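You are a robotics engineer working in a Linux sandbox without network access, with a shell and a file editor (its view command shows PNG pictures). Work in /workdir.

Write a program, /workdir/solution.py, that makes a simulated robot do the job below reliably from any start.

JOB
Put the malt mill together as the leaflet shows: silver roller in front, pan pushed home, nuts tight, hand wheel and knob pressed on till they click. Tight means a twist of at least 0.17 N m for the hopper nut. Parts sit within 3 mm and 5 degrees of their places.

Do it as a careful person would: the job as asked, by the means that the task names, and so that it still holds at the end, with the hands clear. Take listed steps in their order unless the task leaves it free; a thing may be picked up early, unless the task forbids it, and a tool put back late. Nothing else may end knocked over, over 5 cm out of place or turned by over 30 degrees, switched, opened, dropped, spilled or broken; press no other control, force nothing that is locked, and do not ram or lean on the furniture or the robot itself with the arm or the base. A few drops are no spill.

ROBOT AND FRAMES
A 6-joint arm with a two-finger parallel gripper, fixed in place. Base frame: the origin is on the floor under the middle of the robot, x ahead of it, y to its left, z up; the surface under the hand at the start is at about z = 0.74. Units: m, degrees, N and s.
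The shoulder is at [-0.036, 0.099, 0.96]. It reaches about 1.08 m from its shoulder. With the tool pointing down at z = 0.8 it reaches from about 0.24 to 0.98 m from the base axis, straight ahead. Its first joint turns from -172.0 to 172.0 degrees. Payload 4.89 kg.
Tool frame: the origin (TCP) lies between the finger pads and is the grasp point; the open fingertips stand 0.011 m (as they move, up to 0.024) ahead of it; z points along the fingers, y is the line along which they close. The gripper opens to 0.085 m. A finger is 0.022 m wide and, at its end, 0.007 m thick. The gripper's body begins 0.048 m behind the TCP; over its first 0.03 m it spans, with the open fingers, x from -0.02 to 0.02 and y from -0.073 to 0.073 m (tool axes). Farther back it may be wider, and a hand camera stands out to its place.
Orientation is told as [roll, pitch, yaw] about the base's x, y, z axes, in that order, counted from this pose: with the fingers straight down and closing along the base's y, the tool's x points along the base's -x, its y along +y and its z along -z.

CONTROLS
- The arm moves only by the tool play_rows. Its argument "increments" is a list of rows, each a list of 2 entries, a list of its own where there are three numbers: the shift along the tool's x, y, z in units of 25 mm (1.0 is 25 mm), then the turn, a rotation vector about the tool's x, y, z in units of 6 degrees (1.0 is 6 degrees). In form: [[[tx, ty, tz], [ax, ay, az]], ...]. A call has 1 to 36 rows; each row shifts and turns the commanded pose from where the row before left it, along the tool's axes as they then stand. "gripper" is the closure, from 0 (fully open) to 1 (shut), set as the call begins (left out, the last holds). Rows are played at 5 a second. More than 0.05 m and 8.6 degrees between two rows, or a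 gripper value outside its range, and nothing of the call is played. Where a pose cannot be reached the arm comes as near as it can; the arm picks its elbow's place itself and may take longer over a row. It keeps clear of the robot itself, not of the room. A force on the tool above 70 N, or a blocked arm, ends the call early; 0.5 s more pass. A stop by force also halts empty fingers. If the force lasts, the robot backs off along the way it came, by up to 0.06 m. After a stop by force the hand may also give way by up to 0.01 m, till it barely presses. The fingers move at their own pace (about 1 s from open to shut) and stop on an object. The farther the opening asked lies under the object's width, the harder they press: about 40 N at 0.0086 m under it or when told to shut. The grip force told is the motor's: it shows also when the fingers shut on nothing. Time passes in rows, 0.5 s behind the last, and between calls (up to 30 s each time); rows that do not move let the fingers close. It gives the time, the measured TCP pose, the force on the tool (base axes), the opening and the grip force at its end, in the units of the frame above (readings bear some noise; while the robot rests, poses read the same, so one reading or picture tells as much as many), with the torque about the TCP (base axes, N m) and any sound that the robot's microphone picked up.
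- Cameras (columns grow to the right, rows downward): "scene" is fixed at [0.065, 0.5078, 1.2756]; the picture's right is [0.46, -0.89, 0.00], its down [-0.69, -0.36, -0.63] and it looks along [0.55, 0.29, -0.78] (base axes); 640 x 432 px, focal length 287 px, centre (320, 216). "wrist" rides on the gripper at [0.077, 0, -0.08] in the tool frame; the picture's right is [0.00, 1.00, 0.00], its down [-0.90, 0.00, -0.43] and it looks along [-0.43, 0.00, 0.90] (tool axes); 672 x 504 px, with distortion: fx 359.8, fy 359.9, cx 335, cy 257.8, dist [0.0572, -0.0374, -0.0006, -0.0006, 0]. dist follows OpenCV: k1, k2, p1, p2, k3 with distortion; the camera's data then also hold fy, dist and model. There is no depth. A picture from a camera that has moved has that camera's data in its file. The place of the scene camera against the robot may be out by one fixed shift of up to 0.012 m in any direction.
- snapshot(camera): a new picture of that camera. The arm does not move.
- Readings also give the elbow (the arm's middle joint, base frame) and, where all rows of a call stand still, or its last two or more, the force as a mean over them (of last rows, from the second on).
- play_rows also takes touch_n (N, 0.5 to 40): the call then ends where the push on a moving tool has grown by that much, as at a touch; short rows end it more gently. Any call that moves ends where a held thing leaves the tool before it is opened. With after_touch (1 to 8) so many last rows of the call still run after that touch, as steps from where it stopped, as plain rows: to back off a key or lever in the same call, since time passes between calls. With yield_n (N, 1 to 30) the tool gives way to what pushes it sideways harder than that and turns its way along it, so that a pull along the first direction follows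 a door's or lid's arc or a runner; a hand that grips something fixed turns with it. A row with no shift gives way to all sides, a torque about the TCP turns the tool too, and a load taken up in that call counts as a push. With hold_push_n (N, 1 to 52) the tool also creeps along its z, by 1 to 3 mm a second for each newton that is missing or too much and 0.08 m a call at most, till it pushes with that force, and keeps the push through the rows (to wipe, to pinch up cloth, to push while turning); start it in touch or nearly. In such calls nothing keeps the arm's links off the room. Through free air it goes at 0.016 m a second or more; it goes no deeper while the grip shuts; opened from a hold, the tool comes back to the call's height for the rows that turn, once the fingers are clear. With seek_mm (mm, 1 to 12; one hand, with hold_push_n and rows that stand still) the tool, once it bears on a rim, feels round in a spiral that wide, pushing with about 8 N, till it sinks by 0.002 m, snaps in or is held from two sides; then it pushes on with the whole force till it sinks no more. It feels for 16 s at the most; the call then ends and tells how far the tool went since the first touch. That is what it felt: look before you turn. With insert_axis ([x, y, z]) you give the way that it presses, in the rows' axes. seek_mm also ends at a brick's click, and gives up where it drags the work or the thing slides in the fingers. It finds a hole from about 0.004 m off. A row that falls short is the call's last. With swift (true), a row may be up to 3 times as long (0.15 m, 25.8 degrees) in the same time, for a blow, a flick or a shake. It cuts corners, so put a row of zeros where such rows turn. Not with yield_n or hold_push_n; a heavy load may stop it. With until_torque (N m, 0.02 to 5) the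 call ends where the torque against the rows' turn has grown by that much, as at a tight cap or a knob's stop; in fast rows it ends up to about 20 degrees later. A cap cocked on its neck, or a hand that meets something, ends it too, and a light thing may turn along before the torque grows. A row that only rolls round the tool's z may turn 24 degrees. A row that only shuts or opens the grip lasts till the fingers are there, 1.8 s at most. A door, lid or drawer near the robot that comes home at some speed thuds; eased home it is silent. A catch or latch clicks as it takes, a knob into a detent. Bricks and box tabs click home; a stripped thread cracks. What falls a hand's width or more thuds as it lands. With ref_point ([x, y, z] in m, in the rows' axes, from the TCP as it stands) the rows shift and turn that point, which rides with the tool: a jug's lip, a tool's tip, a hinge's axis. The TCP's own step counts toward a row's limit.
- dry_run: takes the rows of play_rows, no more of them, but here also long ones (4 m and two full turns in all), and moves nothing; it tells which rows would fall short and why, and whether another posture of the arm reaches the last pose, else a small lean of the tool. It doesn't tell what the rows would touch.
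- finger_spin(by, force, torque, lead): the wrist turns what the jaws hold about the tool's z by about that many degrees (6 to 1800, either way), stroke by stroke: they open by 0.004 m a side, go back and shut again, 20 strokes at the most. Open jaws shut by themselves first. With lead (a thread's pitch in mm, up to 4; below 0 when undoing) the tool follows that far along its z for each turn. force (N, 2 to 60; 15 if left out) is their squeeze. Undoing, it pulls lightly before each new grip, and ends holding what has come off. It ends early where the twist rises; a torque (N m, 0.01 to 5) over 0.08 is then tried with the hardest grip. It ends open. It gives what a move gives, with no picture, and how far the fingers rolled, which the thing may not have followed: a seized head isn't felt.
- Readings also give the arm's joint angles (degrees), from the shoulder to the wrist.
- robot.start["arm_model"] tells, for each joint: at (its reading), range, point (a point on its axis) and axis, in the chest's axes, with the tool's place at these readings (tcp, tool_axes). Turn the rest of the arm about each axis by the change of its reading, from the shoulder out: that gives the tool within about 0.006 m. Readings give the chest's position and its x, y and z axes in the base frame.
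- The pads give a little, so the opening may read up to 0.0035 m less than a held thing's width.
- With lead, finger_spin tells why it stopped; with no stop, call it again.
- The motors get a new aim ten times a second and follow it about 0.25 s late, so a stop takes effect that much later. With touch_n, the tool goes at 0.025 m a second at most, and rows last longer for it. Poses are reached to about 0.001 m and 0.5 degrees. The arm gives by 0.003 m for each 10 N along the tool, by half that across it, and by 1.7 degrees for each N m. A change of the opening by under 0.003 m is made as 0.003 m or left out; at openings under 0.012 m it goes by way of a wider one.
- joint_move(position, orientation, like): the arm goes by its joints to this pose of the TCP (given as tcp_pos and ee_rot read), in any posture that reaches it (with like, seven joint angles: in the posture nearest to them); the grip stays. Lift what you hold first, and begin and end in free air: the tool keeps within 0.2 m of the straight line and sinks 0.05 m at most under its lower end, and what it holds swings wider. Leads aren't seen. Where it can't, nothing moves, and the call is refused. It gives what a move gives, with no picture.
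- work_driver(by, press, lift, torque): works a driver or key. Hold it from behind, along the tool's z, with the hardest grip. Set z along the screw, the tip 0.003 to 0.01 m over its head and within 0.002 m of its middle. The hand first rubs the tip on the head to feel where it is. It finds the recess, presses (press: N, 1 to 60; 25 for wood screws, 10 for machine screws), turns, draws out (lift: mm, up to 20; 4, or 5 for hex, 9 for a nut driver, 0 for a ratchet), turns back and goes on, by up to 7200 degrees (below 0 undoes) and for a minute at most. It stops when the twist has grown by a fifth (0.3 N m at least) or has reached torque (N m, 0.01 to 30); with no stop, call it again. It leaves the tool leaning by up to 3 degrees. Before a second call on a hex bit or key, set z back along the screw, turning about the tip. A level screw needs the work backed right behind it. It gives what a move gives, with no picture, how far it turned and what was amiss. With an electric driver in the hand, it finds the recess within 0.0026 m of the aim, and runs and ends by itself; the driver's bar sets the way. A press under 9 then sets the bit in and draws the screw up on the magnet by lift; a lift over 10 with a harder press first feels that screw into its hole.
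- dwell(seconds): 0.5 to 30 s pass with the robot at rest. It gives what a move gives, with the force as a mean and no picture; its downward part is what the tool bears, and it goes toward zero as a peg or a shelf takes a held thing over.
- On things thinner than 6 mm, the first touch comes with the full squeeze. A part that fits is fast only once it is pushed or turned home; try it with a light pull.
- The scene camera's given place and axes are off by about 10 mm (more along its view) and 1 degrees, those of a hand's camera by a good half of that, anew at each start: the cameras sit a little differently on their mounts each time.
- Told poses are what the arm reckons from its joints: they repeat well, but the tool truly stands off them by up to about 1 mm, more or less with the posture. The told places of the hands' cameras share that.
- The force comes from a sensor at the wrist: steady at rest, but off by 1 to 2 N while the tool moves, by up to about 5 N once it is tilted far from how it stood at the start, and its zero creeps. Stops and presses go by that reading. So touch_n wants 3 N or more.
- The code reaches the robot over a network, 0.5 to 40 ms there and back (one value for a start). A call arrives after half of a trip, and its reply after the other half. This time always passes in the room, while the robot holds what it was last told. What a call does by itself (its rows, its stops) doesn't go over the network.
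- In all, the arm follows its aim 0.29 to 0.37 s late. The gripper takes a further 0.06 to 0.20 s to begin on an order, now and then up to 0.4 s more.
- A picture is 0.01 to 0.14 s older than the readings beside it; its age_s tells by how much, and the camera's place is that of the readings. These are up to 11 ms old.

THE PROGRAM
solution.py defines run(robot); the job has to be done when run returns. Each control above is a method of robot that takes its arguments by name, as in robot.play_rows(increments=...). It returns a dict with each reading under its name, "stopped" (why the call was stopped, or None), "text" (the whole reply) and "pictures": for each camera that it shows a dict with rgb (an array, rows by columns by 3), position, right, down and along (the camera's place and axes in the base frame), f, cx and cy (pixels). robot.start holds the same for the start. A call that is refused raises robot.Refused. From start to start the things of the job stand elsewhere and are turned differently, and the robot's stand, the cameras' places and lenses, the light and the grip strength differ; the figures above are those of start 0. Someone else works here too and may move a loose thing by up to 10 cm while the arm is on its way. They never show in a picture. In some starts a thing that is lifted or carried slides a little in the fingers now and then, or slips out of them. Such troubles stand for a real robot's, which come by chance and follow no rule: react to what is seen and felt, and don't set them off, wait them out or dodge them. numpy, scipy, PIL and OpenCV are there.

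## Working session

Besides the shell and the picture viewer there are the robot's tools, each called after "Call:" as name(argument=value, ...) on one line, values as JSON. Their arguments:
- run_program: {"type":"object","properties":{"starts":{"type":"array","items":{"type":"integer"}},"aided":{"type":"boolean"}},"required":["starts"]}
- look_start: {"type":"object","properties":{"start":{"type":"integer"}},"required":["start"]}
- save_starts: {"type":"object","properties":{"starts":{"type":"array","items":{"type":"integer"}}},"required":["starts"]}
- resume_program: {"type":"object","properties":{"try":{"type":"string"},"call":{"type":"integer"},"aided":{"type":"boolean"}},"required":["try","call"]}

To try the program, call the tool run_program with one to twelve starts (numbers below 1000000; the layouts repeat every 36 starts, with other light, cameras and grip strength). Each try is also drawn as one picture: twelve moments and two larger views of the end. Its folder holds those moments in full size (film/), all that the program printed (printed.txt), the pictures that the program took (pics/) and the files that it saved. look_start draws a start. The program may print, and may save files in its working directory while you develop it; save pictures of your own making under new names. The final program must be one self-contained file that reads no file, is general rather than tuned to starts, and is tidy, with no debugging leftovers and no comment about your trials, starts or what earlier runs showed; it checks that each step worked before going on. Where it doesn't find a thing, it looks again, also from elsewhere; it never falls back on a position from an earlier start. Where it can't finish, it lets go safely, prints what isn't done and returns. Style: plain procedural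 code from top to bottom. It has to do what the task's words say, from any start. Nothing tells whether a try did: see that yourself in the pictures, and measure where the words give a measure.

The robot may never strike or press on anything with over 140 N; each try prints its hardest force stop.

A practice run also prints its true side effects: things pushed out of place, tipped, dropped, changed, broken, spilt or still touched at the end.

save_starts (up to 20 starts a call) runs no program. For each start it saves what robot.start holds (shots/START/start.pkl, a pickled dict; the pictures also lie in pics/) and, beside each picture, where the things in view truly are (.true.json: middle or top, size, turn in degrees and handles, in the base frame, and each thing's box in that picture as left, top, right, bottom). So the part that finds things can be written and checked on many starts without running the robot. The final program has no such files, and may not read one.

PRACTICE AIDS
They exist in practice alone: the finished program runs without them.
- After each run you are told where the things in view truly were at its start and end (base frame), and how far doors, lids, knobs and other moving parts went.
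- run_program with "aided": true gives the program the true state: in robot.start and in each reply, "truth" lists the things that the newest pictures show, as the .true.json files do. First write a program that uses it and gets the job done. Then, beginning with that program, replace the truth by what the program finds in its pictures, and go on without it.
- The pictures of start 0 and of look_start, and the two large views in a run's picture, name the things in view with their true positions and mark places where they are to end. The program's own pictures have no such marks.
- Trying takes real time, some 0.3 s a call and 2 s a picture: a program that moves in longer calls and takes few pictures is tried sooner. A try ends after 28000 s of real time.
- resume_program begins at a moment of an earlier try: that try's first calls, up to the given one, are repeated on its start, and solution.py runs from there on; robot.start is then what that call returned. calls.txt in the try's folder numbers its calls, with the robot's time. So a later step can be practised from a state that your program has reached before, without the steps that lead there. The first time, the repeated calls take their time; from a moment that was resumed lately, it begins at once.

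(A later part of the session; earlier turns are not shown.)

View /workdir/runs/058_start291208/film.png

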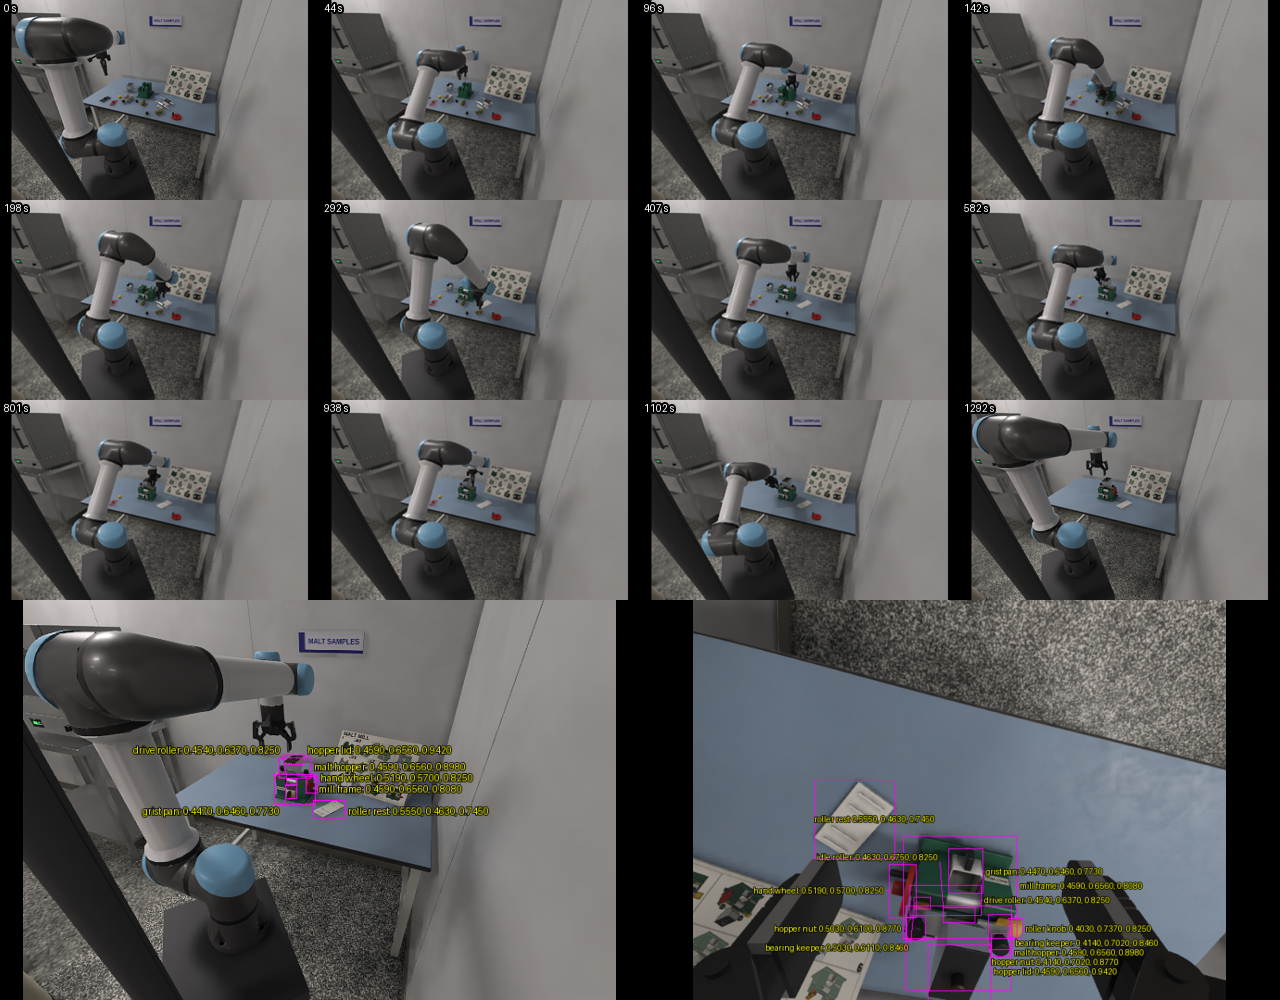

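Call:
run_program(starts=[614230,574785,570071,743599,25660,525627,876407,563020,406439,502121,258713,258841])

```text
start 614230: the program ran to its end; ended at 1062 s after 545 calls; force stops 0; side effects: none; picture: runs/059_start614230/film.png
truly, at the start (base frame, m): mill frame middle [0.557, 0.623, 0.808], turned -8.0 degrees; grist pan middle [0.329, 0.59, 0.761], turned -44.0 degrees; drive roller middle [0.772, 0.412, 0.762], turned -150.0 degrees; idle roller middle [0.832, 0.472, 0.762], turned -150.0 degrees; bearing keeper middle [0.492, 0.303, 0.755], turned -123.0 degrees; bearing keeper middle [0.628, 0.404, 0.755], turned 171.0 degrees; malt hopper middle [0.447, 0.82, 0.777], turned -40.0 degrees; finger guard middle [0.38, 0.722, 0.751], turned 80.0 degrees; hopper lid middle [0.168, 0.9, 0.753], turned 94.0 degrees; hopper nut middle [0.431, 0.455, 0.752], turned -165.0 degrees; hopper nut middle [0.459, 0.388, 0.752], turned 111.0 degrees; hand wheel middle [0.643, 0.285, 0.76], turned 150.0 degrees; roller knob middle [0.208, 0.675, 0.753], turned -31.0 degrees
truly, at the end (base frame, m): mill frame middle [0.516, 0.545, 0.808], turned -40.0 degrees; grist pan middle [0.506, 0.534, 0.773], turned -40.0 degrees; drive roller middle [0.513, 0.526, 0.825], turned 50.0 degrees; idle roller middle [0.518, 0.564, 0.825], turned 50.0 degrees; bearing keeper middle [0.468, 0.586, 0.846], turned -40.0 degrees; bearing keeper middle [0.565, 0.504, 0.846], turned 140.0 degrees; malt hopper middle [0.517, 0.546, 0.898], turned -40.0 degrees; hopper lid middle [0.516, 0.545, 0.942], turned -41.0 degrees; hopper nut middle [0.467, 0.586, 0.877], turned 91.0 degrees; hopper nut middle [0.565, 0.504, 0.877], turned -172.0 degrees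; hand wheel middle [0.585, 0.465, 0.825], turned 50.0 degrees; roller knob middle [0.452, 0.62, 0.825], turned -130.0 degrees
The mill is assembled.

start 574785: the program ran to its end; ended at 1013 s after 517 calls; force stops 0; side effects: none; picture: runs/059_start574785/film.png
truly, at the start (base frame, m): mill frame middle [0.39, 0.537, 0.808], turned -86.0 degrees; grist pan middle [0.145, 0.611, 0.761], turned -20.0 degrees; drive roller middle [0.543, 0.355, 0.762], turned -150.0 degrees; idle roller middle [0.602, 0.416, 0.762], turned -150.0 degrees; bearing keeper middle [0.379, 0.326, 0.755], turned 83.0 degrees; bearing keeper middle [0.639, 0.257, 0.755], turned 139.0 degrees; malt hopper middle [0.235, 0.734, 0.777], turned -54.0 degrees; finger guard middle [-0.076, 0.779, 0.751], turned -171.0 degrees; hopper lid middle [0.14, 0.863, 0.753], turned -53.0 degrees; hopper nut middle [0.249, 0.386, 0.752], turned 116.0 degrees; hopper nut middle [0.309, 0.372, 0.752], turned -30.0 degrees; hand wheel middle [0.471, 0.229, 0.76], turned -92.0 degrees; roller knob middle [0.047, 0.728, 0.753], turned 130.0 degrees
truly, at the end (base frame, m): mill frame middle [0.39, 0.536, 0.808], turned -31.0 degrees; grist pan middle [0.383, 0.523, 0.773], turned -31.0 degrees; drive roller middle [0.391, 0.516, 0.825], turned 59.0 degrees; bearing keeper middle [0.337, 0.569, 0.846], turned 149.0 degrees; bearing keeper middle [0.446, 0.502, 0.846], turned 149.0 degrees; malt hopper middle [0.391, 0.536, 0.898], turned -31.0 degrees; hopper lid middle [0.391, 0.535, 0.942], turned -31.0 degrees; hopper nut middle [0.336, 0.569, 0.877], turned 11.0 degrees; hopper nut middle [0.445, 0.502, 0.877], turned 47.0 degrees; hand wheel middle [0.471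, 0.467, 0.825], turned 60.0 degrees; roller knob middle [0.316, 0.6, 0.825], turned 59.0 degrees; roller rest middle [0.572, 0.386, 0.745], turned -59.0 degrees
The mill is assembled.

start 570071: the program ran to its end; ended at 1086 s after 534 calls; force stops 0; side effects: none; picture: runs/059_start570071/film.png
truly, at the start (base frame, m): mill frame middle [0.441, 0.595, 0.808], turned 45.0 degrees; grist pan middle [0.256, 0.495, 0.761], turned -45.0 degrees; drive roller middle [0.678, 0.273, 0.762], turned -118.0 degrees; idle roller middle [0.696, 0.356, 0.762], turned -118.0 degrees; bearing keeper middle [0.514, 0.391, 0.755], turned -144.0 degrees; bearing keeper middle [0.605, 0.508, 0.755], turned -116.0 degrees; malt hopper middle [0.347, 0.806, 0.777], turned 89.0 degrees; finger guard middle [0.249, 0.647, 0.751], turned 77.0 degrees; hopper lid middle [0.015, 0.776, 0.753], turned 87.0 degrees; hopper nut middle [0.324, 0.473, 0.752], turned 151.0 degrees; hopper nut middle [0.309, 0.419, 0.752], turned 105.0 degrees; hand wheel middle [0.535, 0.191, 0.76], turned 40.0 degrees; roller knob middle [0.236, 0.906, 0.753], turned 116.0 degrees; roller rest middle [0.687, 0.314, 0.745], turned -28.0 degrees
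truly, at the end (base frame, m): mill frame middle [0.44, 0.596, 0.808], turned -33.0 degrees; grist pan middle [0.432, 0.583, 0.773], turned -33.0 degrees; drive roller middle [0.44, 0.576, 0.825], turned 57.0 degrees; idle roller middle [0.44, 0.615, 0.825], turned -123.0 degrees; bearing keeper middle [0.494, 0.562, 0.846], turned -32.0 degrees; bearing keeper middle [0.386, 0.63, 0.846], turned 148.0 degrees; malt hopper middle [0.44, 0.595, 0.898], turned 147.0 degrees; hopper lid middle [0.44, 0.595, 0.942], turned -33.0 degrees; hopper nut middle [0.494, 0.561, 0.877], turned -139.0 degrees; hopper nut middle [0.386, 0.63, 0.877], turned 2.0 degrees; hand wheel middle [0.519, 0.525, 0.825], turned -125.0 degrees; roller knob middle [0.367, 0.661, 0.825], turned -123.0 degrees
The mill is assembled.

start 743599: the program ran to its end; ended at 1200 s after 592 calls; force stops 0; side effects: none; picture: runs/059_start743599/film.png
truly, at the start (base frame, m): mill frame middle [0.529, 0.596, 0.808], turned 158.0 degrees; grist pan middle [0.275, 0.598, 0.761], turned -41.0 degrees; drive roller middle [0.71, 0.454, 0.762], turned -157.0 degrees; idle roller middle [0.776, 0.508, 0.762], turned -157.0 degrees; bearing keeper middle [0.531, 0.405, 0.755], turned 57.0 degrees; bearing keeper middle [0.515, 0.327, 0.755], turned 101.0 degrees; malt hopper middle [0.578, 0.854, 0.777], turned -121.0 degrees; finger guard middle [0.276, 0.944, 0.751], turned 150.0 degrees; hopper lid middle [0.175, 0.785, 0.753], turned -78.0 degrees; hopper nut middle [0.348, 0.571, 0.752], turned -162.0 degrees; hopper nut middle [0.437, 0.484, 0.752], turned 1.0 degrees; hand wheel middle [0.655, 0.292, 0.76], turned -131.0 degrees; roller knob middle [0.408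, 0.8, 0.753], turned -55.0 degrees
truly, at the end (base frame, m): mill frame middle [0.509, 0.577, 0.808], turned -38.0 degrees; grist pan middle [0.498, 0.566, 0.773], turned -38.0 degrees; drive roller middle [0.507, 0.558, 0.825], turned 52.0 degrees; idle roller middle [0.511, 0.597, 0.825], turned -128.0 degrees; bearing keeper middle [0.56, 0.538, 0.846], turned 142.0 degrees; bearing keeper middle [0.459, 0.616, 0.846], turned 142.0 degrees; malt hopper middle [0.509, 0.577, 0.898], turned -38.0 degrees; hopper lid middle [0.509, 0.578, 0.942], turned -39.0 degrees; hopper nut middle [0.559, 0.538, 0.877], turned -105.0 degrees; hopper nut middle [0.459, 0.617, 0.877], turned -109.0 degrees; hand wheel middle [0.581, 0.5, 0.825], turned -130.0 degrees; roller knob middle [0.443, 0.65, 0.825], turned 52.0 degrees
Attempt 1 with the hand wheel: the hand wheel is not where it was.
The mill is assembled.

start 25660: the program ran to its end; ended at 1029 s after 508 calls; force stops 0; side effects: none; picture: runs/059_start25660/film.png
truly, at the start (base frame, m): mill frame middle [0.325, 0.61, 0.808], turned 37.0 degrees; grist pan middle [0.168, 0.681, 0.761], turned -55.0 degrees; drive roller middle [0.563, 0.424, 0.762], turned -135.0 degrees; idle roller middle [0.604, 0.499, 0.762], turned -135.0 degrees; bearing keeper middle [0.449, 0.518, 0.755], turned 82.0 degrees; bearing keeper middle [0.398, 0.398, 0.755], turned 178.0 degrees; malt hopper middle [0.281, 0.822, 0.777], turned -104.0 degrees; finger guard middle [0.045, 0.701, 0.751], turned -53.0 degrees; hopper lid middle [-0.036, 0.806, 0.753], turned 57.0 degrees; hopper nut middle [0.209, 0.517, 0.752], turned 116.0 degrees; hopper nut middle [0.248, 0.479, 0.752], turned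 109.0 degrees; hand wheel middle [0.549, 0.29, 0.76], turned -60.0 degrees; roller knob middle [0.132, 0.741, 0.753], turned 43.0 degrees
truly, at the end (base frame, m): mill frame middle [0.324, 0.61, 0.808], turned -23.0 degrees; grist pan middle [0.319, 0.596, 0.773], turned -23.0 degrees; drive roller middle [0.327, 0.591, 0.825], turned 67.0 degrees; idle roller middle [0.321, 0.629, 0.825], turned -113.0 degrees; bearing keeper middle [0.384, 0.585, 0.846], turned -23.0 degrees; bearing keeper middle [0.266, 0.636, 0.846], turned 156.0 degrees; malt hopper middle [0.325, 0.611, 0.898], turned -24.0 degrees; hopper lid middle [0.325, 0.611, 0.942], turned -23.0 degrees; hopper nut middle [0.383, 0.585, 0.877], turned 178.0 degrees; hopper nut middle [0.266, 0.636, 0.877], turned 3.0 degrees; hand wheel middle [0.413, 0.554, 0.825], turned -114.0 degrees; roller knob middle [0.242, 0.664, 0.825], turned -113.0 degrees
The mill is assembled.

start 525627: the program ran to its end; ended at 943 s after 500 calls; force stops 0; side effects: none; picture: runs/059_start525627/film.png
truly, at the start (base frame, m): mill frame middle [0.347, 0.555, 0.808], turned -48.0 degrees; grist pan middle [0.143, 0.575, 0.761], turned 49.0 degrees; drive roller middle [0.588, 0.356, 0.762], turned -112.0 degrees; idle roller middle [0.598, 0.441, 0.762], turned -112.0 degrees; bearing keeper middle [0.357, 0.375, 0.755], turned 125.0 degrees; bearing keeper middle [0.428, 0.3, 0.755], turned 7.0 degrees; malt hopper middle [0.214, 0.723, 0.777], turned -35.0 degrees; finger guard middle [-0.036, 0.799, 0.751], turned -142.0 degrees; hopper lid middle [0.42, 0.76, 0.753], turned 131.0 degrees; hopper nut middle [0.197, 0.461, 0.752], turned 155.0 degrees; hopper nut middle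 [0.438, 0.386, 0.752], turned 145.0 degrees; hand wheel middle [0.467, 0.192, 0.76], turned -77.0 degrees; roller knob middle [0.141, 0.904, 0.753], turned -32.0 degrees
truly, at the end (base frame, m): mill frame middle [0.347, 0.554, 0.808], turned -48.0 degrees; grist pan middle [0.334, 0.545, 0.773], turned -48.0 degrees; drive roller middle [0.341, 0.535, 0.825], turned 42.0 degrees; bearing keeper middle [0.304, 0.602, 0.846], turned 132.0 degrees; bearing keeper middle [0.389, 0.507, 0.846], turned -48.0 degrees; malt hopper middle [0.346, 0.555, 0.898], turned -48.0 degrees; hopper lid middle [0.346, 0.555, 0.942], turned 132.0 degrees; hopper nut middle [0.304, 0.602, 0.877], turned 15.0 degrees; hopper nut middle [0.39, 0.507, 0.877], turned -142.0 degrees; hand wheel middle [0.404, 0.466, 0.825], turned 43.0 degrees; roller knob middle [0.294, 0.637, 0.825], turned 42.0 degrees
The mill is assembled.

start 876407: the program ran to its end; ended at 1042 s after 521 calls; force stops 0; side effects: none; picture: runs/059_start876407/film.png
truly, at the start (base frame, m): mill frame middle [0.534, 0.47, 0.808], turned -76.0 degrees; grist pan middle [0.209, 0.477, 0.761], turned -47.0 degrees; drive roller middle [0.651, 0.241, 0.762], turned -133.0 degrees; idle roller middle [0.69, 0.316, 0.762], turned -133.0 degrees; bearing keeper middle [0.46, 0.302, 0.755], turned 52.0 degrees; bearing keeper middle [0.357, 0.262, 0.755], turned -124.0 degrees; malt hopper middle [0.305, 0.646, 0.777], turned -60.0 degrees; finger guard middle [0.158, 0.732, 0.751], turned 52.0 degrees; hopper lid middle [0.044, 0.672, 0.753], turned 9.0 degrees; hopper nut middle [0.312, 0.333, 0.752], turned 172.0 degrees; hopper nut middle [0.336, 0.437, 0.752], turned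 166.0 degrees; hand wheel middle [0.523, 0.168, 0.76], turned -166.0 degrees; roller knob middle [0.127, 0.567, 0.753], turned 114.0 degrees; roller rest middle [0.671, 0.279, 0.745], turned -43.0 degrees; mill leaflet middle [0.855, 0.472, 0.873], turned -46.0 degrees
truly, at the end (base frame, m): mill frame middle [0.534, 0.471, 0.808], turned -46.0 degrees; grist pan middle [0.522, 0.461, 0.773], turned -46.0 degrees; drive roller middle [0.529, 0.451, 0.825], turned 44.0 degrees; idle roller middle [0.539, 0.49, 0.825], turned -136.0 degrees; bearing keeper middle [0.579, 0.425, 0.846], turned 134.0 degrees; bearing keeper middle [0.49, 0.516, 0.846], turned -46.0 degrees; malt hopper middle [0.535, 0.471, 0.898], turned -46.0 degrees; hopper lid middle [0.533, 0.471, 0.942], turned -46.0 degrees; hopper nut middle [0.579, 0.425, 0.877], turned -121.0 degrees; hopper nut middle [0.489, 0.516, 0.877], turned 39.0 degrees; hand wheel middle [0.595, 0.384, 0.825], turned 45.0 degrees; roller knob middle [0.478, 0.552, 0.825], turned 44.0 degrees; roller rest middle [0.671, 0.279, 0.745], turned -43.0 degrees
The mill is assembled.

start 563020: the program ran to its end; ended at 1146 s after 567 calls; force stops 0; side effects: none; picture: runs/059_start563020/film.png
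truly, at the start (base frame, m): mill frame middle [0.537, 0.645, 0.808], turned -54.0 degrees; grist pan middle [0.25, 0.663, 0.761], turned 11.0 degrees; drive roller middle [0.665, 0.411, 0.762], turned -152.0 degrees; idle roller middle [0.726, 0.47, 0.762], turned -152.0 degrees; bearing keeper middle [0.674, 0.6, 0.755], turned 149.0 degrees; bearing keeper middle [0.51, 0.417, 0.755], turned -124.0 degrees; malt hopper middle [0.305, 0.938, 0.777], turned 83.0 degrees; finger guard middle [0.44, 0.547, 0.751], turned -136.0 degrees; hopper lid middle [0.414, 0.754, 0.753], turned 53.0 degrees; hopper nut middle [0.309, 0.563, 0.752], turned 119.0 degrees; hopper nut middle [0.348, 0.475, 0.752], turned 154.0 degrees; hand wheel middle [0.602, 0.3, 0.76], turned -19.0 degrees; roller knob middle [0.075, 0.815, 0.753], turned -127.0 degrees
truly, at the end (base frame, m): mill frame middle [0.517, 0.624, 0.808], turned -36.0 degrees; grist pan middle [0.508, 0.613, 0.773], turned -36.0 degrees; drive roller middle [0.516, 0.605, 0.825], turned 54.0 degrees; idle roller middle [0.519, 0.644, 0.825], turned -126.0 degrees; bearing keeper middle [0.569, 0.587, 0.846], turned 144.0 degrees; bearing keeper middle [0.467, 0.662, 0.846], turned -36.0 degrees; malt hopper middle [0.518, 0.625, 0.898], turned 144.0 degrees; hopper lid middle [0.517, 0.625, 0.942], turned 143.0 degrees; hopper nut middle [0.569, 0.587, 0.877], turned 180.0 degrees; hopper nut middle [0.466, 0.662, 0.877], turned 40.0 degrees; hand wheel middle [0.592, 0.55, 0.825], turned 54.0 degrees; roller knob middle [0.449, 0.696, 0.825], turned -126.0 degrees
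The mill is assembled.

start 406439: the program ran to its end; ended at 1227 s after 605 calls; force stops 0; side effects: none; picture: runs/059_start406439/film.png
truly, at the start (base frame, m): mill frame middle [0.493, 0.631, 0.808], turned -54.0 degrees; grist pan middle [0.244, 0.587, 0.761], turned -31.0 degrees; drive roller middle [0.632, 0.384, 0.762], turned -128.0 degrees; idle roller middle [0.664, 0.463, 0.762], turned -128.0 degrees; bearing keeper middle [0.485, 0.445, 0.755], turned -61.0 degrees; bearing keeper middle [0.414, 0.357, 0.755], turned 167.0 degrees; malt hopper middle [0.308, 0.801, 0.777], turned 178.0 degrees; finger guard middle [0.058, 0.844, 0.751], turned 115.0 degrees; hopper lid middle [0.114, 0.703, 0.753], turned 35.0 degrees; hopper nut middle [0.413, 0.487, 0.752], turned 118.0 degrees; hopper nut middle [0.316, 0.447, 0.752], turned -25.0 degrees; hand wheel middle [0.56, 0.275, 0.76], turned 100.0 degrees; roller knob middle [0.22, 0.699, 0.753], turned -76.0 degrees; roller rest middle [0.648, 0.423, 0.745], turned -38.0 degrees
truly, at the end (base frame, m): mill frame middle [0.432, 0.61, 0.808], turned -32.0 degrees; grist pan middle [0.423, 0.598, 0.773], turned -32.0 degrees; drive roller middle [0.432, 0.591, 0.825], turned 58.0 degrees; idle roller middle [0.431, 0.63, 0.825], turned -122.0 degrees; bearing keeper middle [0.486, 0.577, 0.846], turned -32.0 degrees; bearing keeper middle [0.377, 0.644, 0.846], turned -32.0 degrees; malt hopper middle [0.432, 0.611, 0.898], turned 148.0 degrees; hopper lid middle [0.433, 0.611, 0.942], turned -32.0 degrees; hopper nut middle [0.486, 0.577, 0.877], turned -159.0 degrees; hopper nut middle [0.377, 0.644, 0.877], turned 144.0 degrees; hand wheel middle [0.512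, 0.542, 0.825], turned 59.0 degrees; roller knob middle [0.358, 0.676, 0.825], turned 58.0 degrees
Attempt 1 with the keeper: the arm was stopped on its way: stopped in row 4: the held thing left the tool; the commanded pose is now the measured one.
Attempt 1 with the nut: the arm was stopped on its way: stopped in row 10: the held thing left the tool; the commanded pose is now the measured one.
The mill is assembled.

start 502121: the program ran to its end; ended at 1180 s after 584 calls; force stops 0; side effects: none; picture: runs/059_start502121/film.png
truly, at the start (base frame, m): mill frame middle [0.466, 0.555, 0.808], turned 138.0 degrees; grist pan middle [0.257, 0.619, 0.761], turned 11.0 degrees; drive roller middle [0.667, 0.291, 0.762], turned -146.0 degrees; idle roller middle [0.722, 0.355, 0.762], turned -146.0 degrees; bearing keeper middle [0.608, 0.059, 0.755], turned -134.0 degrees; bearing keeper middle [0.428, 0.271, 0.755], turned -72.0 degrees; malt hopper middle [0.418, 0.783, 0.777], turned 71.0 degrees; finger guard middle [0.302, 0.904, 0.751], turned -148.0 degrees; hopper lid middle [0.063, 0.705, 0.753], turned -42.0 degrees; hopper nut middle [0.36, 0.45, 0.752], turned 73.0 degrees; hopper nut middle [0.443, 0.377, 0.752], turned 113.0 degrees; hand wheel middle [0.586, 0.194, 0.76], turned 127.0 degrees; roller knob middle [0.147, 0.779, 0.753], turned -57.0 degrees
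truly, at the end (base frame, m): mill frame middle [0.467, 0.555, 0.808], turned -36.0 degrees; grist pan middle [0.458, 0.543, 0.773], turned -36.0 degrees; drive roller middle [0.466, 0.536, 0.825], turned 54.0 degrees; idle roller middle [0.468, 0.575, 0.825], turned -126.0 degrees; bearing keeper middle [0.518, 0.518, 0.846], turned -36.0 degrees; bearing keeper middle [0.416, 0.592, 0.846], turned -36.0 degrees; malt hopper middle [0.467, 0.555, 0.898], turned 144.0 degrees; hopper lid middle [0.468, 0.554, 0.942], turned -36.0 degrees; hopper nut middle [0.415, 0.593, 0.877], turned -31.0 degrees; hopper nut middle [0.519, 0.518, 0.877], turned -173.0 degrees; hand wheel middle [0.542, 0.481, 0.825], turned 55.0 degrees; roller knob middle [0.398, 0.626, 0.825], turned -126.0 degrees
The mill is assembled.

start 258713: the program ran to its end; ended at 1156 s after 560 calls; force stops 0; side effects: none; picture: runs/059_start258713/film.png
truly, at the start (base frame, m): mill frame middle [0.475, 0.533, 0.808], turned -117.0 degrees; grist pan middle [0.225, 0.551, 0.761], turned -50.0 degrees; drive roller middle [0.648, 0.308, 0.762], turned -113.0 degrees; idle roller middle [0.659, 0.392, 0.762], turned -113.0 degrees; bearing keeper middle [0.296, 0.409, 0.755], turned -140.0 degrees; bearing keeper middle [0.455, 0.341, 0.755], turned 168.0 degrees; malt hopper middle [0.307, 0.712, 0.777], turned -106.0 degrees; finger guard middle [0.069, 0.661, 0.751], turned 169.0 degrees; hopper lid middle [0.05, 0.803, 0.753], turned 101.0 degrees; hopper nut middle [0.364, 0.598, 0.752], turned 56.0 degrees; hopper nut middle [0.339, 0.475, 0.752], turned 28.0 degrees; hand wheel middle [0.533, 0.227, 0.76], turned -11.0 degrees; roller knob middle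 [0.185, 0.644, 0.753], turned 107.0 degrees
truly, at the end (base frame, m): mill frame middle [0.476, 0.533, 0.808], turned -38.0 degrees; grist pan middle [0.467, 0.52, 0.773], turned -38.0 degrees; drive roller middle [0.474, 0.513, 0.825], turned 52.0 degrees; idle roller middle [0.478, 0.552, 0.825], turned -128.0 degrees; bearing keeper middle [0.426, 0.572, 0.846], turned 142.0 degrees; bearing keeper middle [0.528, 0.493, 0.846], turned 142.0 degrees; malt hopper middle [0.477, 0.533, 0.898], turned -38.0 degrees; hopper lid middle [0.477, 0.533, 0.942], turned -38.0 degrees; hopper nut middle [0.426, 0.572, 0.877], turned -14.0 degrees; hopper nut middle [0.527, 0.493, 0.877], turned 88.0 degrees; hand wheel middle [0.548, 0.455, 0.825], turned 54.0 degrees; roller knob middle [0.41, 0.605, 0.825], turned 52.0 degrees
The mill is assembled.

start 258841: the program ran to its end; ended at 1116 s after 561 calls; force stops 0; side effects: none; picture: runs/059_start258841/film.png
truly, at the start (base frame, m): mill frame middle [0.508, 0.567, 0.808], turned 134.0 degrees; grist pan middle [0.257, 0.656, 0.761], turned -42.0 degrees; drive roller middle [0.615, 0.36, 0.762], turned -146.0 degrees; idle roller middle [0.67, 0.425, 0.762], turned -146.0 degrees; bearing keeper middle [0.378, 0.482, 0.755], turned -26.0 degrees; bearing keeper middle [0.642, 0.208, 0.755], turned 123.0 degrees; malt hopper middle [0.533, 0.814, 0.777], turned -169.0 degrees; finger guard middle [0.15, 0.715, 0.751], turned 98.0 degrees; hopper lid middle [0.102, 0.886, 0.753], turned 139.0 degrees; hopper nut middle [0.392, 0.616, 0.752], turned 149.0 degrees; hopper nut middle [0.44, 0.441, 0.752], turned -70.0 degrees; hand wheel middle [0.546, 0.281, 0.76], turned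 -146.0 degrees; roller knob middle [0.316, 0.786, 0.753], turned -116.0 degrees
truly, at the end (base frame, m): mill frame middle [0.531, 0.567, 0.808], turned -40.0 degrees; grist pan middle [0.521, 0.555, 0.773], turned -40.0 degrees; drive roller middle [0.528, 0.547, 0.825], turned 50.0 degrees; idle roller middle [0.533, 0.586, 0.825], turned -130.0 degrees; bearing keeper middle [0.482, 0.607, 0.846], turned -40.0 degrees; bearing keeper middle [0.579, 0.526, 0.846], turned 140.0 degrees; malt hopper middle [0.531, 0.567, 0.898], turned 140.0 degrees; hopper lid middle [0.531, 0.567, 0.942], turned 140.0 degrees; hopper nut middle [0.482, 0.608, 0.877], turned 56.0 degrees; hopper nut middle [0.58, 0.526, 0.877], turned -3.0 degrees; hand wheel middle [0.6, 0.488, 0.825], turned 50.0 degrees; roller knob middle [0.467, 0.641, 0.825], turned 50.0 degrees
The mill is assembled.
```

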